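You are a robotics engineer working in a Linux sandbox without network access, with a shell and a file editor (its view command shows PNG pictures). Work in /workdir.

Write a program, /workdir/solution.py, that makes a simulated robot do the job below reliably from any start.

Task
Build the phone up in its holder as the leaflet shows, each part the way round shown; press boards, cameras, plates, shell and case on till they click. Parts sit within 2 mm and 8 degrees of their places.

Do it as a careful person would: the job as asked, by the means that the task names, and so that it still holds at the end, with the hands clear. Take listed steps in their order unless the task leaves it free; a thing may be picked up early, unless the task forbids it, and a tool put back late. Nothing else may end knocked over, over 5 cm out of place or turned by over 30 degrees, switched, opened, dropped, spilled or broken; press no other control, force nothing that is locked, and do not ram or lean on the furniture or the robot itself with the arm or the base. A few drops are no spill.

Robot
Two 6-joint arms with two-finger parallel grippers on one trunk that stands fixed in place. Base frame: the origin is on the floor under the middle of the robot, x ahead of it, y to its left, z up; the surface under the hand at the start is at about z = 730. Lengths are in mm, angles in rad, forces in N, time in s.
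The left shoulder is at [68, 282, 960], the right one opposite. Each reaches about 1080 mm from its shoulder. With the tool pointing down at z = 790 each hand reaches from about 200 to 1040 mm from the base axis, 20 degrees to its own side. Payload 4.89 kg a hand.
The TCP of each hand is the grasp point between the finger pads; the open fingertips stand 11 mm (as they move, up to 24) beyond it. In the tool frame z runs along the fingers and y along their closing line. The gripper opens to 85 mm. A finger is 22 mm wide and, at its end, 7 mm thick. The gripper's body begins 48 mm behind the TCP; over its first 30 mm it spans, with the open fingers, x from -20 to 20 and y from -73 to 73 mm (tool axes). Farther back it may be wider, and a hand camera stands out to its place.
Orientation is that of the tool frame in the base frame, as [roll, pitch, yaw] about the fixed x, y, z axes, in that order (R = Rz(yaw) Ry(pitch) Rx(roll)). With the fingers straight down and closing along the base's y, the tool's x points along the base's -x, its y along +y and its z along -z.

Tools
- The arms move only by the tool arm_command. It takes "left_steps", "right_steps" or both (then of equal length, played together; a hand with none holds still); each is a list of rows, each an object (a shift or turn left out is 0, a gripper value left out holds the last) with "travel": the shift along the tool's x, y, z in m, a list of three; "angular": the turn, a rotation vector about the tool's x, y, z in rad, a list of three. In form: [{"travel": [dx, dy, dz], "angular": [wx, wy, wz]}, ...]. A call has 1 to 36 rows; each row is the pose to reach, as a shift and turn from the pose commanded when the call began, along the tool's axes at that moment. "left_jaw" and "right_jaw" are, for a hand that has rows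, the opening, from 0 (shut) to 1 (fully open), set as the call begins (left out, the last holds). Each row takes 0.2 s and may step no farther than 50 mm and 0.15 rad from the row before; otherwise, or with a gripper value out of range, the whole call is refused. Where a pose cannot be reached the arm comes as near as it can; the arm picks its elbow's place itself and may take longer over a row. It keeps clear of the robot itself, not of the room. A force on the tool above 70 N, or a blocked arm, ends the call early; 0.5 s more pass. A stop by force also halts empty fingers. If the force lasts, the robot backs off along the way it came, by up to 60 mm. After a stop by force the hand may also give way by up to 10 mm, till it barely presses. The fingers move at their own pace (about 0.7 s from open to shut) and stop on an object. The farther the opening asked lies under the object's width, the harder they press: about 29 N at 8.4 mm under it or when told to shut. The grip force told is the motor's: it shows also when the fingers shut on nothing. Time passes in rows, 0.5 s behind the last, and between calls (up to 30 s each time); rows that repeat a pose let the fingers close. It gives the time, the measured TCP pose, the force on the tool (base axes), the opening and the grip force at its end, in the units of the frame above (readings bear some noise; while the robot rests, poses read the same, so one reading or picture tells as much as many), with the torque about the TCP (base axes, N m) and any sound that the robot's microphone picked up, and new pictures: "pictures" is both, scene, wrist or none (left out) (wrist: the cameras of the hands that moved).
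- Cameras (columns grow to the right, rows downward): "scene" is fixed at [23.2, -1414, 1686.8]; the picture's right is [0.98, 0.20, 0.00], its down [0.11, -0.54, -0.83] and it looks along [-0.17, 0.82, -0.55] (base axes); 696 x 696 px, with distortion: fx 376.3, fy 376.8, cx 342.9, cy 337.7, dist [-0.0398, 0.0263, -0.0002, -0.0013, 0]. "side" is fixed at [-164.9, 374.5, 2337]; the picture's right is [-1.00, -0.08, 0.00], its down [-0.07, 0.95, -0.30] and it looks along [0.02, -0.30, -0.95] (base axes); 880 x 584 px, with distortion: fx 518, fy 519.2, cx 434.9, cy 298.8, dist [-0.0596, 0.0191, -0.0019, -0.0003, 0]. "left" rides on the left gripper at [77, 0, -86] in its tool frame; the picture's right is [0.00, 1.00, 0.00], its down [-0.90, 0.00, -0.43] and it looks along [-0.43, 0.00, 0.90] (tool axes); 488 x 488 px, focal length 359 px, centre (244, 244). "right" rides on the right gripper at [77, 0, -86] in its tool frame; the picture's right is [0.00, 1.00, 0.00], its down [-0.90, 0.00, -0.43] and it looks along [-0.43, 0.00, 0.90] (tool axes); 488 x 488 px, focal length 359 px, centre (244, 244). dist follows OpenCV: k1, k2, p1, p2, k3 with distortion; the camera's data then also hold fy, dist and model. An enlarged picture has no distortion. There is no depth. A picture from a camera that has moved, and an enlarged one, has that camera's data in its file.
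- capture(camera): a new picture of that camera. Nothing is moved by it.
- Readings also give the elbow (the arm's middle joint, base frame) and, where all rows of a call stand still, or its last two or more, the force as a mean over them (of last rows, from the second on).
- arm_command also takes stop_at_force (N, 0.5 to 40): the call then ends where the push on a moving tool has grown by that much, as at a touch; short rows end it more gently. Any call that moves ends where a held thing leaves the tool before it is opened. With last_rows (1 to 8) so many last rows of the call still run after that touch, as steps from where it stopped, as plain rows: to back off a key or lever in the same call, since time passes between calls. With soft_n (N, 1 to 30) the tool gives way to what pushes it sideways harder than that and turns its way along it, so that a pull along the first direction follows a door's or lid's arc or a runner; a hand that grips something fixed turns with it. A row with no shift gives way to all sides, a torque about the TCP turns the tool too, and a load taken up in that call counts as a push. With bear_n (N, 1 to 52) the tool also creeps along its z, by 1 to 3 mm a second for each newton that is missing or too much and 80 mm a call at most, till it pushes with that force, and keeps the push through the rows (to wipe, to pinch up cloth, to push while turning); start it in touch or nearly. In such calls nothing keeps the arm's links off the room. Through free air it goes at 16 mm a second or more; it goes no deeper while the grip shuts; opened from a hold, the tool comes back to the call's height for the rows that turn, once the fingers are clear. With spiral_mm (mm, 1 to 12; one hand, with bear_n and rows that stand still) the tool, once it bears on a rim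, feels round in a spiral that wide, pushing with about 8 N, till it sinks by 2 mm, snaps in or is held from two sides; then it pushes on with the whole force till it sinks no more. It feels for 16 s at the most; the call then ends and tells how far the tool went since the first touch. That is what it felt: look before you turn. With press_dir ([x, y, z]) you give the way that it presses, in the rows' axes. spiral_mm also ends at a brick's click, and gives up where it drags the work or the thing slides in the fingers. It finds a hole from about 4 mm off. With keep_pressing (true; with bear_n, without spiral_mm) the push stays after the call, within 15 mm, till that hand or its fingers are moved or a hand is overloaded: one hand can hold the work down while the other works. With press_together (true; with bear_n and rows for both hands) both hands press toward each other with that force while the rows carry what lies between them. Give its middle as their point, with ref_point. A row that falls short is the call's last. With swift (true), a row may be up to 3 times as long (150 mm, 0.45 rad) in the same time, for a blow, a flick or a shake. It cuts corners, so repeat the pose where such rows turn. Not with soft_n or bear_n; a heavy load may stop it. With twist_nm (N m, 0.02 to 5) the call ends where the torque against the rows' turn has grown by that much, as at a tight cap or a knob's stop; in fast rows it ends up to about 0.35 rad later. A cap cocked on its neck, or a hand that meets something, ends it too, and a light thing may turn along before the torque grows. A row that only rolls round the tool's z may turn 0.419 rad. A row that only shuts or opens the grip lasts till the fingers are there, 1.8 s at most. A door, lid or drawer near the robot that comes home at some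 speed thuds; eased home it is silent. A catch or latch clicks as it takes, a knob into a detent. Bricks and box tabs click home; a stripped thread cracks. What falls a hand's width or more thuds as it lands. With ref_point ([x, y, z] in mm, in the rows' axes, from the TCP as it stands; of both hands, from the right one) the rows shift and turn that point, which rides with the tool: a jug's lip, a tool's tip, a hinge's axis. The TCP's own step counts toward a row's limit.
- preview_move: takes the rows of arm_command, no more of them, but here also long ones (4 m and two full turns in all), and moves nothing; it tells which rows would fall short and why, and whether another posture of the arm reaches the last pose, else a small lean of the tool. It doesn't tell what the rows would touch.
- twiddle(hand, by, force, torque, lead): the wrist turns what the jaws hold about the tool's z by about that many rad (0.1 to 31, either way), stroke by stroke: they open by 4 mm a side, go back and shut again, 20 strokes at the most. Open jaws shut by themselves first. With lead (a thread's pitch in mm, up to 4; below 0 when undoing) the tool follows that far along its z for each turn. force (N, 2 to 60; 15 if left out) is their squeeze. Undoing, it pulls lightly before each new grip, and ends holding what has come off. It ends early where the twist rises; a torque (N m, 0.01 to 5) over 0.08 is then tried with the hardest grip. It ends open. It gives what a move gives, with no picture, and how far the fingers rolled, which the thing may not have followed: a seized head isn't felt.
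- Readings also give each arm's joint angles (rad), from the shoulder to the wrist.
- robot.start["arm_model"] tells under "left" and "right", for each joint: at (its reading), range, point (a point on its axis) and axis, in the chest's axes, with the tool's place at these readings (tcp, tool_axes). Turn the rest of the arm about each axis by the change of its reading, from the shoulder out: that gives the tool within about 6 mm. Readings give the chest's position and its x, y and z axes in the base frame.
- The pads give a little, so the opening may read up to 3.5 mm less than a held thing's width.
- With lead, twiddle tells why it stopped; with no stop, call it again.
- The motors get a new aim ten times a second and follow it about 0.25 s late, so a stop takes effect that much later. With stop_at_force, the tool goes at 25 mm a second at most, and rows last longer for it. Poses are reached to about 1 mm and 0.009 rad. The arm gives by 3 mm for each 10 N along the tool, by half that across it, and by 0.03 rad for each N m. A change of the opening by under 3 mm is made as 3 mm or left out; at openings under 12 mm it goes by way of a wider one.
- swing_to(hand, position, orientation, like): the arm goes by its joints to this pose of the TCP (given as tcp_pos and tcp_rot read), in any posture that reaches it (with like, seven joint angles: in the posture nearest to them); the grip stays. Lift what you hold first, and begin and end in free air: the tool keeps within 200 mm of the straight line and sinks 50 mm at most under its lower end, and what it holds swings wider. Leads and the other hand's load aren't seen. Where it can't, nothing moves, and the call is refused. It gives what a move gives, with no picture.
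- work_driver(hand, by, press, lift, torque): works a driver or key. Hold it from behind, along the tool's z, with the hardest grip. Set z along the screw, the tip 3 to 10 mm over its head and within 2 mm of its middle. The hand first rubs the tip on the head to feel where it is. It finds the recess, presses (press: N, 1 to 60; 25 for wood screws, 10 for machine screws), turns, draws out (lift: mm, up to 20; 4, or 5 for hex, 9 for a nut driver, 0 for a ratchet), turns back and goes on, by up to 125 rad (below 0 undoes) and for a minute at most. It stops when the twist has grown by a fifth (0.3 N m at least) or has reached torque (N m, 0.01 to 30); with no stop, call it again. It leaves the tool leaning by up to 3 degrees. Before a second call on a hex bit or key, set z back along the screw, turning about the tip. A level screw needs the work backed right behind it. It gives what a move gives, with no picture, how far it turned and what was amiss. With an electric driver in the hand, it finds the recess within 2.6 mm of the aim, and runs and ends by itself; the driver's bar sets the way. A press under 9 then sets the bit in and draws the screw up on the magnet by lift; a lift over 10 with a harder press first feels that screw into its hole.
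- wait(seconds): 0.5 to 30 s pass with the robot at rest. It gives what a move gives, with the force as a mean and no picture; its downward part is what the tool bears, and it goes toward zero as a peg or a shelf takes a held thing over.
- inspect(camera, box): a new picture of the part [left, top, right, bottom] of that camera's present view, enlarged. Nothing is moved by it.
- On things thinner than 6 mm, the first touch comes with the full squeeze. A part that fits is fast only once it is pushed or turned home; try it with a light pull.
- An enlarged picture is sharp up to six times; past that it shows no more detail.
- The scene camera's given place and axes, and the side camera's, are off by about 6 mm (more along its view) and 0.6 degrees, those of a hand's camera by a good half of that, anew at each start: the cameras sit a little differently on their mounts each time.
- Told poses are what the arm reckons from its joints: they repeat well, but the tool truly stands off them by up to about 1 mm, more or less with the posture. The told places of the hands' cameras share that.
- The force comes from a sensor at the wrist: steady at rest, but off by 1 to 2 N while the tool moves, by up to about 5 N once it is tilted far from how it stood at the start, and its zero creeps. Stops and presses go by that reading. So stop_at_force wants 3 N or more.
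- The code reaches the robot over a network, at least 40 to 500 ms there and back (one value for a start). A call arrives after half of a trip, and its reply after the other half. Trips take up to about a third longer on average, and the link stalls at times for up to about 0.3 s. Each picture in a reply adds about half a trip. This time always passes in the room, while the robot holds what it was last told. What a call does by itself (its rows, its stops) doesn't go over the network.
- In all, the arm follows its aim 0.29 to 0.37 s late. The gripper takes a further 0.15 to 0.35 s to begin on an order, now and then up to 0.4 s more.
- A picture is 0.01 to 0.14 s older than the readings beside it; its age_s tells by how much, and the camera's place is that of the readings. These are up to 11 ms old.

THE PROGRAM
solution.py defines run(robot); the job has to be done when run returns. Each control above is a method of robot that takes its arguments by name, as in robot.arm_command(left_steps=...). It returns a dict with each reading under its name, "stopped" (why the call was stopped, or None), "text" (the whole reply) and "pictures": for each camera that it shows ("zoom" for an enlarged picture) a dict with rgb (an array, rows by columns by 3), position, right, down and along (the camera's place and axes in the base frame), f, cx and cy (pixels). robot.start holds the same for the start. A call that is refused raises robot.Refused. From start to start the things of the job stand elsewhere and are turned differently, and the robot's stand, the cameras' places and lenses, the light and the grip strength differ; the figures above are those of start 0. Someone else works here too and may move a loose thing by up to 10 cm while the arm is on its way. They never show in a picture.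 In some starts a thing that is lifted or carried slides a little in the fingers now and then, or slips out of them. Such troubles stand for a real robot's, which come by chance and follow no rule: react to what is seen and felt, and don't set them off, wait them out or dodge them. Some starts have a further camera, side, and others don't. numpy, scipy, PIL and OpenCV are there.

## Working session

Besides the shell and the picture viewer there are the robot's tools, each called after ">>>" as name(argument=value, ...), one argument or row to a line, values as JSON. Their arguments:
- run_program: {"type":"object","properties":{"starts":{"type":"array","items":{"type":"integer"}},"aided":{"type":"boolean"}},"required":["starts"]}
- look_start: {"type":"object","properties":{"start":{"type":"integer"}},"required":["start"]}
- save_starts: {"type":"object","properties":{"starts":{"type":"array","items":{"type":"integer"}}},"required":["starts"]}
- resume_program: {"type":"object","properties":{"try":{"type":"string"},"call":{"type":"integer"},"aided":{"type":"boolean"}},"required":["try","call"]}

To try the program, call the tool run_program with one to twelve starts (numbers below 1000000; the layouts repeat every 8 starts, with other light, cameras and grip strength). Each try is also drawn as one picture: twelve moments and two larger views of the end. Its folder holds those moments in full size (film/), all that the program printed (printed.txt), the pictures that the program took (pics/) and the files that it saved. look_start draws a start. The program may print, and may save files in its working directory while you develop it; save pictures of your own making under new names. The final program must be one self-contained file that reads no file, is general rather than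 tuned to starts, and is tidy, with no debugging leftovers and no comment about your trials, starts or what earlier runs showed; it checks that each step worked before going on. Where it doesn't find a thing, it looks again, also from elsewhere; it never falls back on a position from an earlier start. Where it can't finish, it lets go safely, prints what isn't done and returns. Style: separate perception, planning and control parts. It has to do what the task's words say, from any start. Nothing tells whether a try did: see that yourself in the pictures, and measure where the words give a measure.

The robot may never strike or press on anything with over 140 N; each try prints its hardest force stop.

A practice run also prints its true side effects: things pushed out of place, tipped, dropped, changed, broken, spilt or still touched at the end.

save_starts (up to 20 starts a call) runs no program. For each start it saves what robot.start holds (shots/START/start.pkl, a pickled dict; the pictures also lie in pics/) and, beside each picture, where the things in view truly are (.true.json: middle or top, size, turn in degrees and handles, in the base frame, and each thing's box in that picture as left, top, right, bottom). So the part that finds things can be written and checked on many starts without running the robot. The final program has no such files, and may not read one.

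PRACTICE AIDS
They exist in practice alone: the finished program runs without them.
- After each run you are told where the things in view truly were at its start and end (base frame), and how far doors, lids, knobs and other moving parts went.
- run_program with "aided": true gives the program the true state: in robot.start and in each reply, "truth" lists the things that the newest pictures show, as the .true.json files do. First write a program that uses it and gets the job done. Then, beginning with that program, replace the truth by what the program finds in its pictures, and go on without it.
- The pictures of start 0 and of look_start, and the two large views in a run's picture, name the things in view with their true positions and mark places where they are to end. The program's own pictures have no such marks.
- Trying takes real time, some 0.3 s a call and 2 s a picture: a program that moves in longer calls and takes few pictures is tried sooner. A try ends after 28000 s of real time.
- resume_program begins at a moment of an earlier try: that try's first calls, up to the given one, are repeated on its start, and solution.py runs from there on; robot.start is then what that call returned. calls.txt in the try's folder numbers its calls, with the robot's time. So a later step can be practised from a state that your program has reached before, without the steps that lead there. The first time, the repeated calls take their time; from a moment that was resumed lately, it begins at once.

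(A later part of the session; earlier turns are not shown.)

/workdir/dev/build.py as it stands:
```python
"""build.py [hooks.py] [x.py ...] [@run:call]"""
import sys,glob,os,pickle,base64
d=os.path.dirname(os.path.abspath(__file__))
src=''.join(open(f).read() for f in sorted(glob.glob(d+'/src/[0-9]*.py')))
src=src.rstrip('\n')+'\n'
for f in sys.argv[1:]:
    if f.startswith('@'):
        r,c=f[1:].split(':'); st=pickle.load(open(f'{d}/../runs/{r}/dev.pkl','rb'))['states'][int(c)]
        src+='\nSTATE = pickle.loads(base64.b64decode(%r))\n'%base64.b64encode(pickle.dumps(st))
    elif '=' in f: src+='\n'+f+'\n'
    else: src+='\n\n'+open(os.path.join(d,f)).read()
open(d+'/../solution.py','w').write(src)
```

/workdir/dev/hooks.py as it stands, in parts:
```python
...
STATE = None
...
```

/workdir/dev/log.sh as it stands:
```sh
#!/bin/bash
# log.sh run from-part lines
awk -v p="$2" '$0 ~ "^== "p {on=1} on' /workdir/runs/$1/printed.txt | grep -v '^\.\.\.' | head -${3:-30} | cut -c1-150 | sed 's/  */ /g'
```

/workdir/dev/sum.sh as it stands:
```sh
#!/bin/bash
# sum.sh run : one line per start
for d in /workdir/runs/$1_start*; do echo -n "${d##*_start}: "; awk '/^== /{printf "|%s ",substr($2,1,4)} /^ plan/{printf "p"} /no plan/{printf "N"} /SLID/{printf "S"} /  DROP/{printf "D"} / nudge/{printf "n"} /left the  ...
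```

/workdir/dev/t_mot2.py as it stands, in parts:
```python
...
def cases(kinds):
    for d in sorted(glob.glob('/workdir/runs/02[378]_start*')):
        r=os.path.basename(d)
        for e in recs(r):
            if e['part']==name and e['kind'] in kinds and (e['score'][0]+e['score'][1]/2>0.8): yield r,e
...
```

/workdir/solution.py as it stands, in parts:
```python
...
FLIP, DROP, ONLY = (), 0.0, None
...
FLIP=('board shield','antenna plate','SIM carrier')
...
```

View /workdir/pics/a.png

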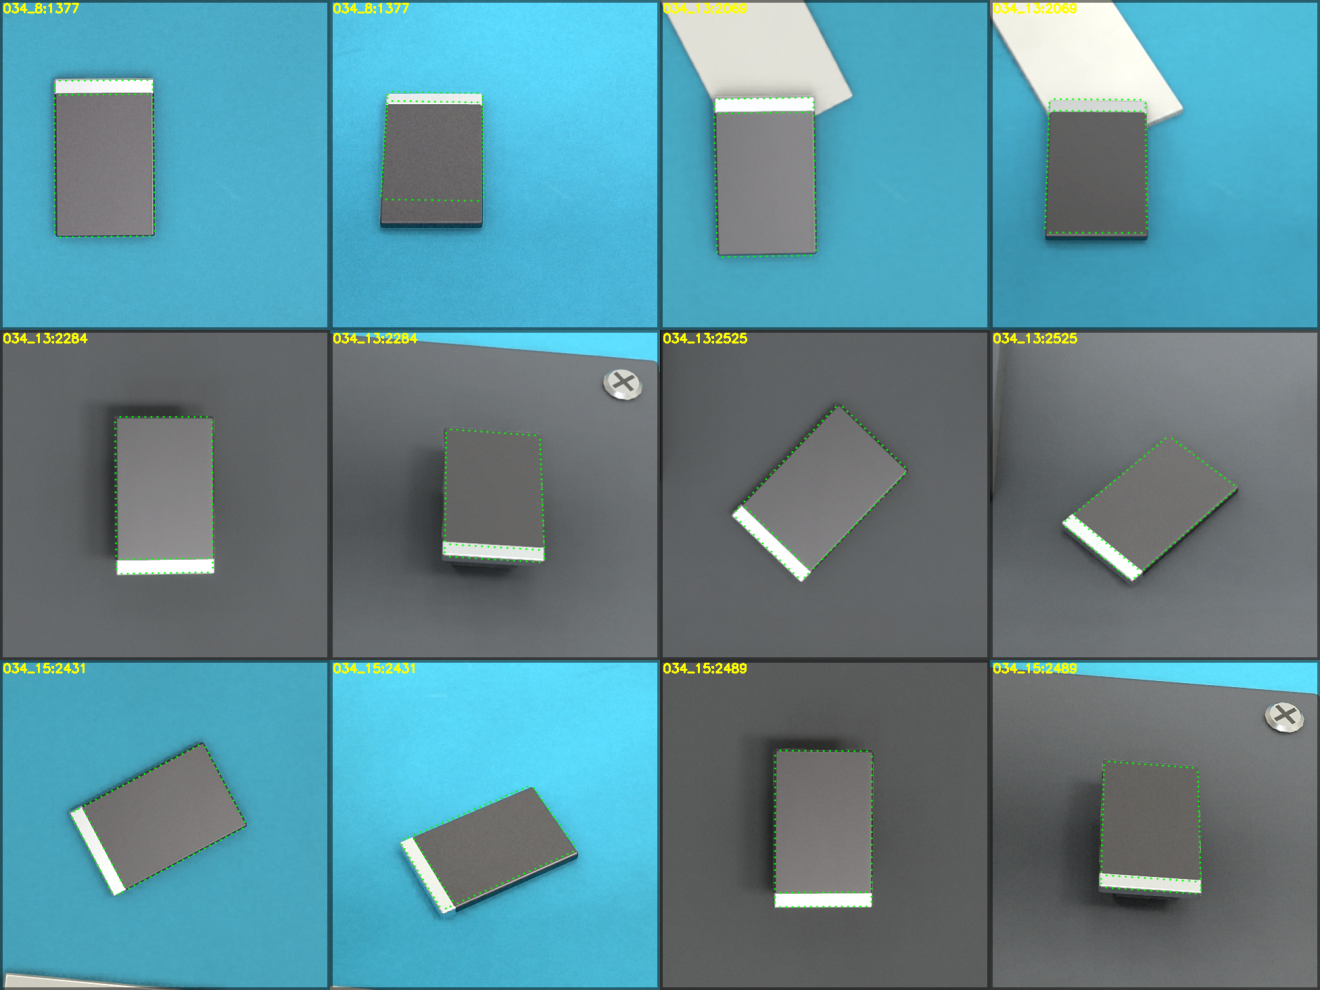

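```bash
cd /workdir/dev && sed -i "s#runs/02\[378\]_start\*#runs/031_start*#" t_mot2.py && time ( (for p in "SIM carrier" "charging board" "main board" "large camera" "board shield"; do echo $p; python3 t_mot2.py "$p" | grep -v "^follow\|^gripped"; done > /tmp/a1 2>&1 &  for p in loudspeaker "vibration motor" "small camera" "antenna plate" "earpiece" ; do echo $p; python3 t_mot2.py "$p" | grep -v "^follow\|^gripped"; done > /tmp/a2 2>&1; wait) ); cat /tmp/a1 /tmp/a2 | sed 's/  */ /g' | cut -c1-140
```

```text
SIM carrier
measure 16 med [ 0.74 0.74 0.74 0.87 0.87 0. 0. 0. -10.34] low [0.71 0.71 0.71 0.7 0.7 ]
in_place 7 med [0.83 0.83 0.83 0.63 0.63 0. 0. 0. 2.66] low [0.8 0.8 0.8 0.56 0.56]
charging board
measure 12 med [ 0.79 0.79 0.79 0.76 0.76 0. 0. 0. -10.21] low [0.77 0.77 0.77 0.66 0.66]
in_place 7 med [0.74 0.74 0.74 0.62 0.62 0. 0. 0. 3.79] low [0.72 0.72 0.72 0.55 0.55]
main board
measure 11 med [ 0.88 0.88 0.88 0.79 0.79 0. 0. 0. -9.81] low [0.86 0.86 0.86 0.71 0.71]
in_place 8 med [0.87 0.87 0.87 0.74 0.74 0. 0. 0. 7.09] low [0.87 0.87 0.87 0.69 0.69]
large camera
measure 8 med [ 0.7 0.7 0.59 0.84 0.84 0. 0. 0. -9.65] low [0.67 0.67 0.58 0.82 0.82]
in_place 8 med [0.67 0.67 0.6 0.83 0.83 0. 0. 0. 4.57] low [0.62 0.62 0.58 0.81 0.81]
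board shield
measure 15 med [ 0.9 0.9 0.9 0.92 0.92 0. 0. 0. -10.03] low [0.88 0.88 0.88 0.88 0.88]
in_place 8 med [ 0.89 0.89 0.89 0.88 0.88 0. 0. 0. 10.15] low [0.8 0.8 0.8 0.79 0.79]
loudspeaker
measure 9 med [ 0.89 0.89 0.97 0.94 0.94 0. 0. 0. -16.71] low [0.84 0.84 0.96 0.87 0.87]
in_place 7 med [0.87 0.87 0.96 0.89 0.89 0. 0. 0. 3.21] low [0.85 0.85 0.96 0.86 0.86]
vibration motor
1_start45 179 meas 0.75/0.87 -> 0.87/0.68/0.85 [-140.9 139.8 -8.1] d [-0.5 0. -0.7] tilt 0>9
measure 8 med [ 0.74 0.75 0.69 0.85 0.85 0. 0. 0. -10.38] low [0.71 0.71 0.62 0.81 0.81]
in_place 8 med [0.69 0.71 0.54 0.71 0.71 0. 0. 0. 2.92] low [0.61 0.61 0.45 0.68 0.68]
small camera
measure 8 med [ 0.88 0.88 0.96 0.75 0.75 0. 0. 0. -9.88] low [0.86 0.86 0.96 0.68 0.68]
in_place 8 med [0.83 0.83 0.94 0.73 0.73 0. 0. 0. 4.3 ] low [0.8 0.8 0.91 0.68 0.68]
antenna plate
measure 8 med [ 0.93 0.93 0.93 0.88 0.88 0. 0. 0. -9.87] low [0.92 0.92 0.92 0.87 0.87]
in_place 7 med [ 0.93 0.93 0.93 0.87 0.87 0. 0. 0. 10.06] low [0.92 0.92 0.92 0.84 0.84]
earpiece
measure 27 med [ 0.88 0.88 0.77 0.72 0.72 0. 0. 0. -15.68] low [0.87 0.87 0.75 0.71 0.71]
in_place 7 med [0.91 0.91 0.97 0.77 0.77 0. 0. 0. 3.1 ] low [0.9 0.9 0.96 0.72 0.72]
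real	2m14.581s
user	3m30.013s
sys	0m1.794s
```

```bash
cd /workdir && python3 dev/build.py hooks.py && grep -c "def experiment\|STATE = pickle\|FLIP=" solution.py; python3 -m py_compile solution.py
```

```text
0
```

>>> run_program(
  starts=[48,49,50,51,52,53,54,55,56,57,58,59],
)

```text
start 48: the program ran to its end; ended at 914 s after 557 calls; force stops 0; side effects: none; picture: runs/035_start48/film.png
truly, at the start (base frame, mm): earpiece middle [583.0, 247.0, 736.0], turned -97.0 degrees; loudspeaker middle [481.0, 217.0, 736.0], turned -92.0 degrees; lithium battery middle [630.0, -165.0, 743.0], turned -90.0 degrees; sim carrier middle [630.0, -250.0, 741.0], turned -90.0 degrees; main board middle [530.0, 195.0, 741.0], turned -90.0 degrees; board shield middle [602.0, 197.0, 739.0], turned -95.0 degrees; large camera middle [440.0, 195.0, 744.0], turned -90.0 degrees; small camera middle [530.0, 140.0, 743.0], turned -90.0 degrees; charging board middle [606.0, 156.0, 739.0], turned -92.0 degrees; antenna plate middle [530.0, 255.0, 741.0], turned -90.0 degrees; rear shell middle [440.0, -200.0, 743.0], turned -90.0 degrees; bumper case middle [536.0, -212.0, 745.0], turned -96.0 degrees; precision driver middle [626.0, 351.0, 795.0], turned -90.0 degrees; precision driver middle [662.0, 351.0, 795.0], turned -90.0 degrees; precision driver middle [626.0, 387.0, 795.0], turned -90.0 degrees; precision driver middle [662.0, 387.0, 795.0], turned -90.0 degrees
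truly, at the end (base frame, mm): earpiece middle [580.0, 58.0, 756.0], turned -90.0 degrees; loudspeaker middle [593.0, -50.0, 756.0], turned -90.0 degrees; lithium battery middle [580.0, -7.0, 756.0], turned -90.0 degrees; sim carrier middle [563.0, 39.0, 753.0], turned -90.0 degrees; main board middle [573.0, 39.0, 757.0], turned -90.0 degrees; board shield middle [573.0, 39.0, 760.0], turned -90.0 degrees; large camera middle [599.0, 54.0, 757.0], turned -90.0 degrees; small camera middle [599.0, 40.0, 756.0], turned -90.0 degrees; charging board middle [567.0, -50.0, 755.0], turned -90.0 degrees; antenna plate middle [580.0, -50.0, 760.0], turned -90.0 degrees; rear shell middle [580.0, 0.0, 759.0], turned -90.0 degrees; bumper case middle [580.0, 0.0, 758.0], turned -90.0 degrees; precision driver middle [626.0, 387.0, 795.0], turned -90.0 degrees; precision driver middle [626.0, 423.0, 795.0], turned -90.0 degrees; precision driver middle [626.0, 351.0, 795.0], turned -90.0 degrees; precision driver middle [626.0, 459.0, 795.0], turned -90.0 degrees
                                                                                                                                                                                                                                                                                                                                                                                                                                                                                                                                                                                                                                                                                                                                                                                                                                                                                                                                                                                                                                                                                                                                                                                                                                                                                                                                                                             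                                                                                                                                                                                                                                                                                                                                                                                                                                                                                                                                                                                                                                                                                                                                                                                                                                                                                                                                                                                                                                                                                                                                                                                                                     .

start 49: the program ran to its end; ended at 1087 s after 623 calls; force stops 0; side effects: none; picture: runs/035_start49/film.png
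truly, at the start (base frame, mm): vibration motor middle [440.0, 140.0, 743.0], turned -90.0 degrees; earpiece middle [579.0, 247.0, 736.0], turned -91.0 degrees; loudspeaker middle [476.0, 223.0, 736.0], turned -93.0 degrees; lithium battery middle [633.0, -168.0, 743.0], turned -86.0 degrees; sim carrier middle [618.0, -241.0, 738.0], turned -76.0 degrees; main board middle [530.0, 210.0, 740.0], turned -89.0 degrees; board shield middle [594.0, 203.0, 738.0], turned -105.0 degrees; large camera middle [440.0, 195.0, 744.0], turned -90.0 degrees; small camera middle [530.0, 140.0, 743.0], turned -90.0 degrees; charging board middle [621.0, 156.0, 739.0], turned -90.0 degrees; antenna plate middle [530.0, 255.0, 741.0], turned -90.0 degrees; rear shell middle [440.0, -200.0, 743.0], turned -90.0 degrees; bumper case middle [535.0, -200.0, 745.0], turned -90.0 degrees; precision driver middle [626.0, 351.0, 795.0], turned -90.0 degrees; precision driver middle [626.0, 387.0, 795.0], turned -90.0 degrees; precision driver middle [662.0, 351.0, 795.0], turned -90.0 degrees
truly, at the end (base frame, mm): vibration motor middle [599.0, 29.0, 756.0], turned -90.0 degrees; earpiece middle [580.0, 58.0, 756.0], turned -92.0 degrees; loudspeaker middle [592.0, -51.0, 756.0], turned -90.0 degrees; lithium battery middle [580.0, -8.0, 756.0], turned -90.0 degrees; main board middle [573.0, 39.0, 757.0], turned -90.0 degrees; board shield middle [573.0, 39.0, 760.0], turned -91.0 degrees; large camera middle [599.0, 54.0, 757.0], turned -90.0 degrees; small camera middle [599.0, 40.0, 756.0], turned -90.0 degrees; charging board middle [567.0, -51.0, 755.0], turned -90.0 degrees; antenna plate middle [580.0, -51.0, 760.0], turned -90.0 degrees; rear shell middle [580.0, 0.0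, 759.0], turned -90.0 degrees; bumper case middle [580.0, 0.0, 758.0], turned -90.0 degrees; precision driver middle [626.0, 387.0, 795.0], turned -90.0 degrees; precision driver middle [626.0, 423.0, 795.0], turned -90.0 degrees; precision driver middle [626.0, 351.0, 795.0], turned -90.0 degrees; precision driver middle [626.0, 459.0, 795.0], turned -90.0 degrees
                                                                                                                                                                                                                                                                                                                                                                                                                                                                                                                                                                                                                                                                                                                                                                                                                                                                                                                                                                                                                                                                                                                                                                                                                                                                                                                                                                                                                                                                                                                                                                                                                                                                                                                                                                                                                                                                                                                                                                                                                                                                                                               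                                                                                                                                                                                                                                                                                                                                                                                                                                                                                   .

start 50: the program ran to its end; ended at 1202 s after 696 calls; force stops 0; side effects: none; picture: runs/035_start50/film.png
truly, at the start (base frame, mm): earpiece middle [585.0, 151.0, 736.0], turned -110.0 degrees; loudspeaker middle [480.0, 189.0, 736.0], turned -81.0 degrees; lithium battery middle [630.0, -165.0, 743.0], turned -90.0 degrees; sim carrier middle [634.0, -238.0, 737.0], turned -104.0 degrees; main board middle [549.0, 197.0, 740.0], turned -84.0 degrees; board shield middle [620.0, 195.0, 741.0], turned -90.0 degrees; large camera middle [440.0, 195.0, 744.0], turned -90.0 degrees; charging board middle [620.0, 140.0, 742.0], turned -90.0 degrees; antenna plate middle [549.0, 255.0, 741.0], turned -90.0 degrees; rear shell middle [440.0, -200.0, 743.0], turned -90.0 degrees; bumper case middle [535.0, -200.0, 745.0], turned -90.0 degrees; precision driver middle [662.0, 351.0, 795.0], turned -90.0 degrees; precision driver middle [626.0, 351.0, 795.0], turned -90.0 degrees; precision driver middle [662.0, 387.0, 795.0], turned -90.0 degrees; precision driver middle [626.0, 387.0, 795.0], turned -90.0 degrees; precision driver middle [662.0, 423.0, 795.0], turned -90.0 degrees
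truly, at the end (base frame, mm): earpiece middle [580.0, 57.0, 756.0], turned -89.0 degrees; loudspeaker middle [593.0, -51.0, 756.0], turned -90.0 degrees; lithium battery middle [580.0, -8.0, 756.0], turned -90.0 degrees; main board middle [573.0, 39.0, 757.0], turned -91.0 degrees; board shield middle [573.0, 39.0, 760.0], turned -92.0 degrees; large camera middle [599.0, 54.0, 757.0], turned -90.0 degrees; charging board middle [567.0, -51.0, 755.0], turned -90.0 degrees; antenna plate middle [580.0, -51.0, 760.0], turned -90.0 degrees; rear shell middle [580.0, 0.0, 759.0], turned -90.0 degrees; bumper case middle [580.0, 0.0, 758.0], turned -90.0 degrees; precision driver middle [626.0, 387.0, 795.0], turned -90.0 degrees; precision driver middle [626.0, 423.0, 795.0], turned -90.0 degrees; precision driver middle [626.0, 351.0, 795.0], turned -90.0 degrees; bit ring middle [435.0, 405.0, 741.0], turned -90.0 degrees; spare bit middle [548.0, 392.0, 748.0], turned -90.0 degrees; spare bit middle [548.0, 417.0, 748.0], turned -90.0 degrees
                                                                                                                                                                                                                                                                                                                                                                                                                                                                                                                                                                                                                                                                                                                                                                                                                                                                                                                                                                                                                                                                                                                                                                                                                                                                                                                                                                                        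                                                                                                                                                                                                                                                                                                                                                                                                                                                                                                                                                                                                                                                                                                                                                                                                                                                                                                                                                                                                                                                                                                                                                                                                          .

start 51: the program ran to its end; ended at 4790 s after 2544 calls; force stops 8, the hardest at 114 N; side effects: none; picture: runs/035_start51/film.png
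truly, at the start (base frame, mm): earpiece middle [620.0, 255.0, 743.0], turned -90.0 degrees; loudspeaker middle [434.0, 238.0, 736.0], turned -90.0 degrees; lithium battery middle [630.0, -165.0, 743.0], turned -90.0 degrees; sim carrier middle [632.0, -238.0, 737.0], turned -99.0 degrees; main board middle [530.0, 195.0, 741.0], turned -90.0 degrees; board shield middle [619.0, 206.0, 740.0], turned -86.0 degrees; large camera middle [440.0, 195.0, 744.0], turned -90.0 degrees; small camera middle [530.0, 140.0, 743.0], turned -90.0 degrees; charging board middle [579.0, 166.0, 735.0], turned -93.0 degrees; antenna plate middle [565.0, 255.0, 738.0], turned -90.0 degrees; rear shell middle [440.0, -200.0, 743.0], turned -90.0 degrees; bumper case middle [535.0, -200.0, 745.0], turned -90.0 degrees; precision driver middle [626.0, 351.0, 795.0], turned -90.0 degrees; precision driver middle [662.0, 351.0, 795.0], turned -90.0 degrees; precision driver middle [626.0, 387.0, 795.0], turned -90.0 degrees; precision driver middle [662.0, 387.0, 795.0], turned -90.0 degrees
truly, at the end (base frame, mm): earpiece middle [620.0, 255.0, 743.0], turned -90.0 degrees; loudspeaker middle [434.0, 238.0, 736.0], turned -90.0 degrees; lithium battery middle [630.0, -165.0, 743.0], turned -90.0 degrees; sim carrier middle [632.0, -238.0, 737.0], turned -99.0 degrees; main board middle [573.0, 39.0, 757.0], turned -90.0 degrees; board shield middle [619.0, 206.0, 740.0], turned -86.0 degrees; large camera middle [599.0, 54.0, 757.0], turned -90.0 degrees; small camera middle [599.0, 40.0, 756.0], turned -91.0 degrees; charging board middle [579.0, 166.0, 735.0], turned -93.0 degrees; antenna plate middle [565.0, 255.0, 738.0], turned -90.0 degrees; rear shell middle [440.0,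 -200.0, 743.0], turned -90.0 degrees; bumper case middle [535.0, -200.0, 745.0], turned -90.0 degrees; precision driver middle [626.0, 387.0, 795.0], turned -90.0 degrees; precision driver middle [626.0, 423.0, 795.0], turned -90.0 degrees; precision driver middle [626.0, 350.0, 795.0], turned -75.0 degrees; precision driver middle [626.0, 459.0, 795.0], turned -90.0 degrees
                                                                                                                                                                                                                                                                                                                                                                                                                                                                                                                                                                                                                                                                                                                                                                                                                                                                                                                                                                                                                                                                                                                                                                                                                                                                                                                                                                                                                                                                                                                                                                                                                                                                                                                                                                                                                                                                                                                                                                                                                                                                                                     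                                                                                                                                                                                                                                                                                                                                                                                                                                                                                             .

start 52: the program ran to its end; ended at 785 s after 477 calls; force stops 0; side effects: none; picture: runs/035_start52/film.png
truly, at the start (base frame, mm): vibration motor middle [440.0, 140.0, 743.0], turned -90.0 degrees; earpiece middle [595.0, 258.0, 736.0], turned -86.0 degrees; loudspeaker middle [461.0, 239.0, 736.0], turned -93.0 degrees; lithium battery middle [630.0, -165.0, 743.0], turned -90.0 degrees; sim carrier middle [620.0, -252.0, 740.0], turned -85.0 degrees; main board middle [530.0, 195.0, 741.0], turned -90.0 degrees; board shield middle [616.0, 216.0, 738.0], turned -79.0 degrees; large camera middle [440.0, 195.0, 744.0], turned -90.0 degrees; small camera middle [617.0, 140.0, 743.0], turned -95.0 degrees; charging board middle [582.0, 159.0, 735.0], turned -64.0 degrees; antenna plate middle [531.0, 239.0, 738.0], turned -100.0 degrees; rear shell middle [440.0, -200.0, 743.0], turned -90.0 degrees; bumper case middle [535.0, -200.0, 745.0], turned -90.0 degrees; precision driver middle [626.0, 351.0, 795.0], turned -90.0 degrees; precision driver middle [662.0, 351.0, 795.0], turned -90.0 degrees; precision driver middle [626.0, 387.0, 795.0], turned -90.0 degrees
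truly, at the end (base frame, mm): vibration motor middle [598.0, 30.0, 756.0], turned -90.0 degrees; earpiece middle [580.0, 58.0, 756.0], turned -90.0 degrees; loudspeaker middle [592.0, -50.0, 756.0], turned -90.0 degrees; lithium battery middle [623.0, -27.0, 749.0], turned -88.0 degrees; sim carrier middle [620.0, -252.0, 740.0], turned -85.0 degrees; main board middle [573.0, 39.0, 757.0], turned -90.0 degrees; board shield middle [616.0, 216.0, 738.0], turned -79.0 degrees; large camera middle [599.0, 54.0, 757.0], turned -89.0 degrees; small camera middle [599.0, 40.0, 756.0], turned -89.0 degrees; charging board middle [567.0, -50.0, 755.0], turned -90.0 degrees; antenna plate middle [531.0, 239.0, 738.0], turned -100.0 degrees; rear shell middle [440.0, -200.0, 743.0], turned -90.0 degrees; bumper case middle [535.0, -200.0, 745.0], turned -90.0 degrees; precision driver middle [626.0, 387.0, 795.0], turned -90.0 degrees; precision driver middle [626.0, 423.0, 795.0], turned -90.0 degrees; precision driver middle [626.0, 351.0, 795.0], turned -90.0 degrees
                                                                                                                                                                                                                                                                                                                                                                                                                                                                                                                                                                                                                                                                                                                                                                                                                                                                                                                                                                                                                                                                                                                                                                                                                                                                                                                                                                    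                                                                                                                                                                                                                                                                                                                                                                                                                                                                                                                                                                                                                                                                                                                                                                                                                                                                                                                                                                                                                                                                                                                                                                                                                              .

start 53: the program ran to its end; ended at 1087 s after 596 calls; force stops 0; side effects: none; picture: runs/035_start53/film.png
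truly, at the start (base frame, mm): earpiece middle [607.0, 250.0, 738.0], turned -61.0 degrees; loudspeaker middle [475.0, 192.0, 736.0], turned -97.0 degrees; lithium battery middle [630.0, -165.0, 743.0], turned -90.0 degrees; sim carrier middle [630.0, -250.0, 741.0], turned -90.0 degrees; main board middle [530.0, 177.0, 739.0], turned -91.0 degrees; board shield middle [620.0, 179.0, 738.0], turned -94.0 degrees; large camera middle [440.0, 195.0, 744.0], turned -90.0 degrees; small camera middle [530.0, 140.0, 743.0], turned -90.0 degrees; charging board middle [620.0, 140.0, 742.0], turned -90.0 degrees; antenna plate middle [530.0, 255.0, 741.0], turned -90.0 degrees; rear shell middle [440.0, -200.0, 743.0], turned -90.0 degrees; bumper case middle [535.0, -200.0, 745.0], turned -90.0 degrees; precision driver middle [662.0, 351.0, 795.0], turned -90.0 degrees; precision driver middle [662.0, 387.0, 795.0], turned -90.0 degrees; precision driver middle [626.0, 351.0, 795.0], turned -90.0 degrees; precision driver middle [626.0, 387.0, 795.0], turned -90.0 degrees
truly, at the end (base frame, mm): earpiece middle [581.0, 58.0, 756.0], turned -89.0 degrees; loudspeaker middle [592.0, -51.0, 756.0], turned -90.0 degrees; lithium battery middle [580.0, -7.0, 756.0], turned -90.0 degrees; main board middle [573.0, 39.0, 757.0], turned -90.0 degrees; board shield middle [573.0, 39.0, 760.0], turned -90.0 degrees; large camera middle [599.0, 54.0, 757.0], turned -91.0 degrees; small camera middle [599.0, 40.0, 756.0], turned -93.0 degrees; charging board middle [567.0, -51.0, 755.0], turned -89.0 degrees; antenna plate middle [580.0, -51.0, 760.0], turned -89.0 degrees; rear shell middle [580.0, 0.0, 759.0], turned -90.0 degrees; bumper case middle [580.0, 0.0, 758.0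], turned -90.0 degrees; precision driver middle [626.0, 387.0, 795.0], turned -90.0 degrees; precision driver middle [626.0, 423.0, 795.0], turned -90.0 degrees; precision driver middle [626.0, 351.0, 795.0], turned -90.0 degrees; precision driver middle [626.0, 459.0, 795.0], turned -90.0 degrees; precision driver middle [662.0, 387.0, 795.0], turned -90.0 degrees
                                                                                                                                                                                                                                                                                                                                                                                                                                                                                                                                                                                                                                                                                                                                                                                                                                                                                                                                                                                                                                                                                                                                                                                                                                                                                                                                                                                                                                                                                                                                                                                                                                                                                                                                                                                                                                                                                                                                                                                                                                                                                                               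                                                                                                                                                                                                                                                                                                                                                                                                                                                                                   .

start 54: the program ran to its end; ended at 1183 s after 679 calls; force stops 0; side effects: none; picture: runs/035_start54/film.png
truly, at the start (base frame, mm): earpiece middle [622.0, 241.0, 736.0], turned 91.0 degrees; loudspeaker middle [445.0, 238.0, 736.0], turned -91.0 degrees; lithium battery middle [630.0, -165.0, 743.0], turned -90.0 degrees; sim carrier middle [632.0, -249.0, 741.0], turned -95.0 degrees; main board middle [540.0, 194.0, 741.0], turned -91.0 degrees; board shield middle [613.0, 195.0, 741.0], turned -91.0 degrees; large camera middle [440.0, 195.0, 744.0], turned -90.0 degrees; small camera middle [530.0, 140.0, 743.0], turned -90.0 degrees; charging board middle [620.0, 140.0, 742.0], turned -90.0 degrees; antenna plate middle [530.0, 255.0, 741.0], turned -90.0 degrees; rear shell middle [440.0, -200.0, 743.0], turned -90.0 degrees; bumper case middle [528.0, -204.0, 745.0], turned -86.0 degrees; precision driver middle [626.0, 351.0, 795.0], turned -90.0 degrees; precision driver middle [662.0, 351.0, 795.0], turned -90.0 degrees; precision driver middle [626.0, 387.0, 795.0], turned -90.0 degrees; precision driver middle [662.0, 387.0, 795.0], turned -90.0 degrees
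truly, at the end (base frame, mm): earpiece middle [580.0, 57.0, 756.0], turned -92.0 degrees; loudspeaker middle [592.0, -51.0, 756.0], turned -90.0 degrees; lithium battery middle [581.0, -8.0, 756.0], turned -90.0 degrees; sim carrier middle [563.0, 39.0, 753.0], turned -90.0 degrees; main board middle [573.0, 39.0, 757.0], turned -90.0 degrees; board shield middle [573.0, 39.0, 760.0], turned -92.0 degrees; small camera middle [599.0, 40.0, 756.0], turned -91.0 degrees; charging board middle [567.0, -51.0, 755.0], turned -90.0 degrees; antenna plate middle [580.0, -51.0, 760.0], turned -90.0 degrees; rear shell middle [580.0, 0.0, 759.0], turned -90.0 degrees; bumper case middle [580.0, 0.0, 758.0], turned -90.0 degrees; precision driver middle [626.0, 387.0, 795.0], turned -90.0 degrees; precision driver middle [626.0, 423.0, 795.0], turned -90.0 degrees; precision driver middle [626.0, 351.0, 795.0], turned -90.0 degrees; precision driver middle [626.0, 459.0, 795.0], turned -90.0 degrees; bit ring middle [435.0, 405.0, 741.0], turned -90.0 degrees
                                                                                                                                                                                                                                                                                                                                                                                                                                                                                                                                                                                                                                                                                                                                                                                                                                                                                                                                                                                                                                                                                                                                                                                                                                                                                                                                                                                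                                                                                                                                                                                                                                                                                                                                                                                                                                                                                                                                                                                                                                                                                                                                                                                                                                                                                                                                                                                                                                                                                                                                                                                                                  .

start 55: the program ran to its end; ended at 1631 s after 881 calls; force stops 0; side effects: none; picture: runs/035_start55/film.png
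truly, at the start (base frame, mm): earpiece middle [631.0, 241.0, 736.0], turned -119.0 degrees; loudspeaker middle [477.0, 224.0, 736.0], turned -88.0 degrees; lithium battery middle [630.0, -165.0, 743.0], turned -90.0 degrees; sim carrier middle [636.0, -251.0, 741.0], turned -93.0 degrees; main board middle [529.0, 195.0, 741.0], turned -88.0 degrees; board shield middle [618.0, 197.0, 741.0], turned -87.0 degrees; small camera middle [530.0, 140.0, 743.0], turned -90.0 degrees; charging board middle [578.0, 149.0, 735.0], turned -80.0 degrees; antenna plate middle [530.0, 255.0, 741.0], turned -90.0 degrees; rear shell middle [440.0, -200.0, 743.0], turned -90.0 degrees; bumper case middle [541.0, -203.0, 745.0], turned -93.0 degrees; precision driver middle [626.0, 351.0, 795.0], turned -90.0 degrees; precision driver middle [662.0, 351.0, 795.0], turned -90.0 degrees; precision driver middle [626.0, 387.0, 795.0], turned -90.0 degrees; precision driver middle [662.0, 387.0, 795.0], turned -90.0 degrees; precision driver middle [626.0, 423.0, 795.0], turned -90.0 degrees
truly, at the end (base frame, mm): earpiece middle [580.0, 57.0, 756.0], turned -91.0 degrees; loudspeaker middle [592.0, -51.0, 756.0], turned -90.0 degrees; lithium battery middle [580.0, -7.0, 756.0], turned -90.0 degrees; main board middle [573.0, 39.0, 757.0], turned -90.0 degrees; board shield middle [573.0, 39.0, 760.0], turned -90.0 degrees; small camera middle [599.0, 40.0, 756.0], turned -92.0 degrees; charging board middle [567.0, -51.0, 755.0], turned -91.0 degrees; antenna plate middle [580.0, -51.0, 760.0], turned -92.0 degrees; rear shell middle [580.0, 0.0, 759.0], turned -90.0 degrees; bumper case middle [580.0, 0.0, 758.0], turned -90.0 degrees; precision driver middle [626.0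, 387.0, 795.0], turned -90.0 degrees; precision driver middle [626.0, 423.0, 795.0], turned -90.0 degrees; precision driver middle [626.0, 351.0, 795.0], turned -90.0 degrees; precision driver middle [626.0, 459.0, 795.0], turned -90.0 degrees; bit ring middle [435.0, 405.0, 741.0], turned -90.0 degrees; spare bit middle [548.0, 392.0, 748.0], turned -90.0 degrees
                                                                                                                                                                                                                                                                                                                                                                                                                                                                                                                                                                                                                                                                                                                                                                                                                                                                                                                                                                                                                                                                                                                                                                                                                                                                                                                                                                                                                                                                                                                                                                                                                                                                                                                                                                                                                                                                                                                                                                                                                                                                                                                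                                                                                                                                                                                                                                                                                                                                                                                                                                                                                  .

start 56: the program ran to its end; ended at 1052 s after 568 calls; force stops 0; side effects: none; picture: runs/035_start56/film.png
truly, at the start (base frame, mm): earpiece middle [583.0, 247.0, 736.0], turned -97.0 degrees; loudspeaker middle [481.0, 217.0, 736.0], turned -92.0 degrees; lithium battery middle [630.0, -165.0, 743.0], turned -90.0 degrees; sim carrier middle [630.0, -250.0, 741.0], turned -90.0 degrees; main board middle [530.0, 195.0, 741.0], turned -90.0 degrees; board shield middle [602.0, 197.0, 739.0], turned -95.0 degrees; large camera middle [440.0, 195.0, 744.0], turned -90.0 degrees; charging board middle [606.0, 156.0, 739.0], turned -92.0 degrees; antenna plate middle [530.0, 255.0, 741.0], turned -90.0 degrees; rear shell middle [440.0, -200.0, 743.0], turned -90.0 degrees; bumper case middle [536.0, -212.0, 745.0], turned -96.0 degrees; precision driver middle [662.0, 387.0, 795.0], turned -90.0 degrees; precision driver middle [662.0, 351.0, 795.0], turned -90.0 degrees; precision driver middle [662.0, 423.0, 795.0], turned -90.0 degrees; precision driver middle [626.0, 387.0, 795.0], turned -90.0 degrees; precision driver middle [626.0, 351.0, 795.0], turned -90.0 degrees
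truly, at the end (base frame, mm): earpiece middle [581.0, 58.0, 756.0], turned -90.0 degrees; lithium battery middle [581.0, -8.0, 756.0], turned -90.0 degrees; board shield middle [573.0, 39.0, 760.0], turned -90.0 degrees; charging board middle [567.0, -50.0, 755.0], turned -92.0 degrees; rear shell middle [580.0, 0.0, 759.0], turned -90.0 degrees; bumper case middle [580.0, 0.0, 758.0], turned -90.0 degrees; precision driver middle [626.0, 387.0, 795.0], turned -90.0 degrees; precision driver middle [626.0, 423.0, 795.0], turned -90.0 degrees; precision driver middle [626.0, 351.0, 795.0], turned -90.0 degrees; precision driver middle [626.0, 459.0, 795.0], turned -90.0 degrees; bit ring middle [435.0, 405.0, 741.0], turned -90.0 degrees; precision driver middle [662.0, 387.0, 795.0], turned -90.0 degrees; precision driver middle [662.0, 423.0, 795.0], turned -90.0 degrees; precision driver middle [662.0, 351.0, 795.0], turned -90.0 degrees; precision driver middle [664.0, 459.0, 795.0], turned -90.0 degrees; top knob middle [445.0, 570.0, 741.0], turned -90.0 degrees
                                                                                                                                                                                                                                                                                                                                                                                                                                                                                                                                                                                                                                                                                                                                                                                                                                                                                                                                                                                                                                                                                                                                                                                                                                                                                                                                                              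                                                                                                                                                                                                                                                                                                                                                                                                                                                                                                                                                                                                                                                                                                                                                                                                                                                                                                                                                                                                                                                                                                                                                                                                                                    .

start 57: the program ran to its end; ended at 1195 s after 600 calls; force stops 0; side effects: none; picture: runs/035_start57/film.png
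truly, at the start (base frame, mm): earpiece middle [579.0, 247.0, 736.0], turned -91.0 degrees; loudspeaker middle [476.0, 223.0, 736.0], turned -93.0 degrees; lithium battery middle [633.0, -168.0, 743.0], turned -86.0 degrees; sim carrier middle [618.0, -241.0, 738.0], turned -76.0 degrees; main board middle [530.0, 210.0, 740.0], turned -89.0 degrees; board shield middle [594.0, 203.0, 738.0], turned -105.0 degrees; large camera middle [440.0, 195.0, 744.0], turned -90.0 degrees; charging board middle [621.0, 156.0, 739.0], turned -90.0 degrees; antenna plate middle [530.0, 255.0, 741.0], turned -90.0 degrees; rear shell middle [440.0, -200.0, 743.0], turned -90.0 degrees; bumper case middle [535.0, -200.0, 745.0], turned -90.0 degrees; precision driver middle [662.0, 387.0, 795.0], turned -90.0 degrees; precision driver middle [662.0, 351.0, 795.0], turned -90.0 degrees; precision driver middle [626.0, 387.0, 795.0], turned -90.0 degrees; precision driver middle [626.0, 351.0, 795.0], turned -90.0 degrees; precision driver middle [662.0, 423.0, 795.0], turned -90.0 degrees
truly, at the end (base frame, mm): earpiece middle [580.0, 58.0, 756.0], turned -90.0 degrees; lithium battery middle [581.0, -8.0, 756.0], turned -90.0 degrees; main board middle [573.0, 39.0, 757.0], turned -90.0 degrees; board shield middle [573.0, 39.0, 760.0], turned -90.0 degrees; charging board middle [567.0, -51.0, 755.0], turned -90.0 degrees; antenna plate middle [580.0, -51.0, 760.0], turned -90.0 degrees; rear shell middle [580.0, 0.0, 759.0], turned -90.0 degrees; bumper case middle [580.0, 0.0, 758.0], turned -90.0 degrees; precision driver middle [626.0, 387.0, 795.0], turned -90.0 degrees; precision driver middle [626.0, 423.0, 795.0], turned -90.0 degrees; precision driver middle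 [626.0, 351.0, 795.0], turned -90.0 degrees; precision driver middle [626.0, 459.0, 795.0], turned -90.0 degrees; spare bit middle [548.0, 392.0, 748.0], turned -90.0 degrees; precision driver middle [662.0, 387.0, 795.0], turned -90.0 degrees; spare bit middle [548.0, 417.0, 748.0], turned -90.0 degrees; bit ring middle [435.0, 405.0, 741.0], turned -90.0 degrees
                                                                                                                                                                                                                                                                                                                                                                                                                                                                                                                                                                                                                                                                                                                                                                                                                                                                                                                                                                                                                                                                                                                                                                                                                                                                                                                                                                                                                                                                                                                                                                                                                                                                                                                                                                                                                                                                                                                                                                                                                                                                                                                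                                                                                                                                                                                                                                                                                                                                                                                                                                                                                  .

start 58: the program ran to its end; ended at 1058 s after 578 calls; force stops 0; side effects: none; picture: runs/035_start58/film.png
truly, at the start (base frame, mm): earpiece middle [585.0, 151.0, 736.0], turned -110.0 degrees; loudspeaker middle [480.0, 189.0, 736.0], turned -81.0 degrees; lithium battery middle [630.0, -165.0, 743.0], turned -90.0 degrees; sim carrier middle [634.0, -238.0, 737.0], turned -104.0 degrees; main board middle [549.0, 197.0, 740.0], turned -84.0 degrees; board shield middle [620.0, 195.0, 741.0], turned -90.0 degrees; large camera middle [440.0, 195.0, 744.0], turned -90.0 degrees; charging board middle [620.0, 140.0, 742.0], turned -90.0 degrees; antenna plate middle [549.0, 255.0, 741.0], turned -90.0 degrees; rear shell middle [440.0, -200.0, 743.0], turned -90.0 degrees; bumper case middle [535.0, -200.0, 745.0], turned -90.0 degrees; precision driver middle [662.0, 351.0, 795.0], turned -90.0 degrees; precision driver middle [626.0, 351.0, 795.0], turned -90.0 degrees; precision driver middle [662.0, 387.0, 795.0], turned -90.0 degrees; precision driver middle [626.0, 387.0, 795.0], turned -90.0 degrees; precision driver middle [662.0, 423.0, 795.0], turned -90.0 degrees
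truly, at the end (base frame, mm): earpiece middle [580.0, 57.0, 756.0], turned -91.0 degrees; loudspeaker middle [592.0, -51.0, 756.0], turned -91.0 degrees; lithium battery middle [581.0, -7.0, 756.0], turned -90.0 degrees; sim carrier middle [563.0, 39.0, 753.0], turned -90.0 degrees; main board middle [573.0, 39.0, 757.0], turned -90.0 degrees; board shield middle [573.0, 39.0, 760.0], turned -92.0 degrees; charging board middle [567.0, -51.0, 755.0], turned -91.0 degrees; antenna plate middle [580.0, -51.0, 760.0], turned -89.0 degrees; rear shell middle [580.0, 0.0, 759.0], turned -90.0 degrees; bumper case middle [580.0, 0.0, 758.0], turned -90.0 degrees; precision driver middle [626.0, 387.0, 795.0], turned -90.0 degrees; precision driver middle [626.0, 423.0, 795.0], turned -90.0 degrees; precision driver middle [626.0, 351.0, 795.0], turned -90.0 degrees; precision driver middle [626.0, 459.0, 795.0], turned -90.0 degrees; spare bit middle [548.0, 392.0, 748.0], turned -90.0 degrees; precision driver middle [662.0, 387.0, 795.0], turned -90.0 degrees
                                                                                                                                                                                                                                                                                                                                                                                                                                                                                                                                                                                                                                                                                                                                                                                                                                                                                                                                                                                                                                                                                                                                                                                                                                                                                                                                                                          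                                                                                                                                                                                                                                                                                                                                                                                                                                                                                                                                                                                                                                                                                                                                                                                                                                                                                                                                                                                                                                                                                                                                                                                                                        .

start 59: the program ran to its end; ended at 1226 s after 670 calls; force stops 0; side effects: none; picture: runs/035_start59/film.png
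truly, at the start (base frame, mm): vibration motor middle [440.0, 140.0, 743.0], turned -90.0 degrees; earpiece middle [620.0, 255.0, 743.0], turned -90.0 degrees; loudspeaker middle [434.0, 238.0, 736.0], turned -90.0 degrees; lithium battery middle [630.0, -165.0, 743.0], turned -90.0 degrees; sim carrier middle [632.0, -238.0, 737.0], turned -99.0 degrees; main board middle [530.0, 195.0, 741.0], turned -90.0 degrees; board shield middle [619.0, 207.0, 740.0], turned -86.0 degrees; large camera middle [440.0, 195.0, 744.0], turned -90.0 degrees; small camera middle [530.0, 140.0, 743.0], turned -90.0 degrees; charging board middle [579.0, 166.0, 735.0], turned -93.0 degrees; antenna plate middle [565.0, 255.0, 738.0], turned -90.0 degrees; rear shell middle [440.0, -200.0, 743.0], turned -90.0 degrees; bumper case middle [535.0, -200.0, 745.0], turned -90.0 degrees; precision driver middle [626.0, 351.0, 795.0], turned -90.0 degrees; precision driver middle [662.0, 351.0, 795.0], turned -90.0 degrees; precision driver middle [626.0, 387.0, 795.0], turned -90.0 degrees
truly, at the end (base frame, mm): vibration motor middle [598.0, 30.0, 756.0], turned -89.0 degrees; earpiece middle [580.0, 58.0, 756.0], turned -90.0 degrees; loudspeaker middle [592.0, -51.0, 756.0], turned -89.0 degrees; lithium battery middle [581.0, -7.0, 756.0], turned -90.0 degrees; sim carrier middle [563.0, 39.0, 753.0], turned -90.0 degrees; main board middle [573.0, 39.0, 757.0], turned -90.0 degrees; board shield middle [573.0, 39.0, 760.0], turned -89.0 degrees; large camera middle [599.0, 55.0, 757.0], turned -90.0 degrees; small camera middle [599.0, 41.0, 756.0], turned -91.0 degrees; charging board middle [567.0, -50.0, 755.0], turned -90.0 degrees; antenna plate middle [580.0, -50.0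, 760.0], turned -90.0 degrees; rear shell middle [580.0, 0.0, 759.0], turned -90.0 degrees; bumper case middle [580.0, 0.0, 758.0], turned -90.0 degrees; precision driver middle [626.0, 387.0, 795.0], turned -90.0 degrees; precision driver middle [626.0, 423.0, 795.0], turned -90.0 degrees; precision driver middle [626.0, 351.0, 795.0], turned -90.0 degrees
                                                                                                                                                                                                                                                                                                                                                                                                                                                                                                                                                                                                                                                                                                                                                                                                                                                                                                                                                                                                                                                                                                                                                                                                                                                                                                                                                                                                                                                                                                                                                                                                                                                                                                                                                                                                                                                                                                                                                                                                                                                                                                                       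                                                                                                                                                                                                                                                                                                                                                                                                                                                                           .
```

```bash
cd /workdir; dev/sum.sh 035 | cut -c1-260; dev/log.sh 035_start52 battery 40
```

```text
48: |main p*|larg p*|smal p*|vibr p.|earp p.|char pp*|loud p.|batt p.|boar pp*|ante p*|rear p.*|SIM p>-0|bump p.* [557,92]
49: |main pp*|larg pL!p*|smal pS*|vibr p.|earp p.|char pp*|loud p.|batt p.|boar pp*|ante p*|rear p.*|SIM pp>-1|bump p.* [623,115]
50: |main p!ppL*|larg p*|smal p*|vibr p.|earp p.|char p*|loud p.|batt p.|boar p.*|ante p*|rear p.*|SIM pp!p>18>17p!>17>17>17>17>17>16>16>13>-1|bump p.* [696,125]
51: |main p*|larg p*|smal p*|vibr ppSpSNnNnpSpSppSp!!!!!!!!!
   Stopped: the vibration motor could not be fitted. Not done: vibration motor, earpiece, charging board, loudspeaker, battery, board shield, antenna plate, rear shell, SIM carrier, bumper case. [2544,1137]
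52: |main p*|larg p*|smal p*|vibr p.|earp p.|char pp*|loud pp.|batt pL!pL!
   Stopped: the battery is not to be found. Not done: battery, board shield, antenna plate, rear shell, SIM carrier, bumper case. [477,114]
53: |main pp*|larg pp*|smal p*|vibr p.|earp pp.|char p*|loud p.|batt p.|boar pp*|ante p*|rear p*|SIM p>14>-1|bump p.* [596,86]
54: |main p*|larg p*|smal p*|vibr p.|earp pp!pSp.|char p*|loud pp.|batt p.|boar p..*|ante p!p*|rear p.*|SIM pp!>16>15>-0|bump p.* [679,109]
55: |main p*|larg p*|smal p*|vibr p.|earp pp.|char pp!p*|loud p.|batt p.|boar pp*|ante p*|rear pL!p!pL!pp.*|SIM pp!p>-1|bump p.* [881,192]
56: |main p*|larg p*|smal p*|vibr p.|earp p.|char pp*|loud p.|batt p.|boar pp*|ante p!p*|rear p*|SIM p>14>-1|bump p.* [568,92]
57: |main pp*|larg p*|smal p*|vibr p.|earp p.|char pp*|loud p.|batt p.|boar pp*|ante p*|rear p.*|SIM pp>-0|bump p.* [600,102]
58: |main pp*|larg p*|smal p*|vibr p.|earp p.|char p*|loud p.|batt p.|boar p*|ante p*|rear pL!p.*|SIM pp>14>-1|bump p.* [578,90]
59: |main p*|larg p*|smal p*|vibr p.|earp p!p.|char pppp*|loud pp.|batt p.|boar pp*|ante p*|rear p.*|SIM pp>15>-1|bump p.* [670,119]
== battery (call 335, cpu 66)
 #341 measure 0.89/0.94/0.89 [ 49.5 -164.9 -10.6] [-0. -0. 0.1]
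 plan 1.9 w 50.5 bite 3.6 slack 2.5 at [ 0. -0. 2.4] pick -90/0 -> [ 0. -8. 3.] -90/0
 #344 follow 0.97/0.69 [-0.04 0.25 0.14] [-0.1 0.2 -0. ] open 55.1
 #349 gripped 0.96/0.71 [ 0.04 -0.11 0.23] [-0.1 0.1 0.1] open 50.7
 #351 stopped in row 16 (right hand): the held thing left the tool; the commanded pose is now the measured one
 #351 T: tcp-aim [0. 0. 0.] F [ 0.7 -0.4 0. ] open 44.5 stopped in row 16 (right hand): the held thing left the tool
Trying again: the right arm was stopped in row 16 (right hand): the held thing left the tool.
 #359 measure 0.23/0.17/0.60 [ 13.9 -18. 6.4] [-0. -0. 0.7]
 #369 measure 0.89/0.95/0.91 [ 14.2 -22.9 8.3] [-5.2 -6.7 3.1]
 plan 2.1 w 50.5 bite 3.6 slack 2.5 at [ 0. -0. 2.4] pick -87/-8 -> [ 0. -8. 3.] -90/0
 #372 follow 0.86/0.77 [-0.06 0.14 0.19] [-0. -0.4 0.2] open 55.1
 #377 gripped 0.94/0.61 [0.01 0.04 0.36] [0.2 0.2 0.1] open 50.7
 #379 stopped in row 5 (right hand): the held thing left the tool; the commanded pose is now the measured one
 #379 T: tcp-aim [0. 0. 0.] F [ 0.3 -0.5 0.3] open 43.7 stopped in row 5 (right hand): the held thing left the tool;
Trying again: the right arm was stopped in row 5 (right hand): the held thing left the tool.
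 #387 measure 0.53/0.27/0.18 seat [-1.9 -0.11 3.3 ] [-0. 0. 0.]
 #393 measure 0.49/0.27/0.18 seat [-0.23 1.04 -1.14] [ 0. -0. 0.]
 #401 measure 0.30/0.40/0.56 [ 36.8 -27.5 -1.9] [-1. 28.8 0.3]
 #411 measure 0.52/0.29/0.16 seat [-0.6 0.34 0.1 ] [ 0. -0. 0.1]
 #414 right hand out of reach, approached as far as the arm can: row 1 (row 1: joint 3 at its end (1 is at the shoulder); short by 10.0 mm and 0.0 ra
 #414 T: tcp-aim [0. 0. 0.] F [ 0.4 -0.8 0.4] open 85.3 
 #419 T: tcp-aim [-0.49 -0.37 1.29] F [-0.9 -0.7 2.4] open 85.5 
 #419 measure 0.18/0.19/0.34 [185.6 66.2 -17.1] [-0. 0. 78.5]
 #434 measure 0.09/0.04/0.11 [-267.6 -116. -20.2] [ 0. 0. 88.6]
 #435 right hand out of reach, approached as far as the arm can: row 11 (row 11: joint 3 at its end (1 is at the shoulder); short by 12.0 mm and 0.03
 #435 T: tcp-aim [0. 0. 0.] F [ 0.3 -0.8 0.1] open 85.3 
 #475 T: tcp-aim [ 0.98 -0.56 0.09] F [ 0.5 -0.3 0.2] open 85.3 
Stopped: the battery is not to be found. Not done: battery, board shield, antenna plate, rear shell, SIM carrier, bumper case.
end call 477 cpu 114
 
```

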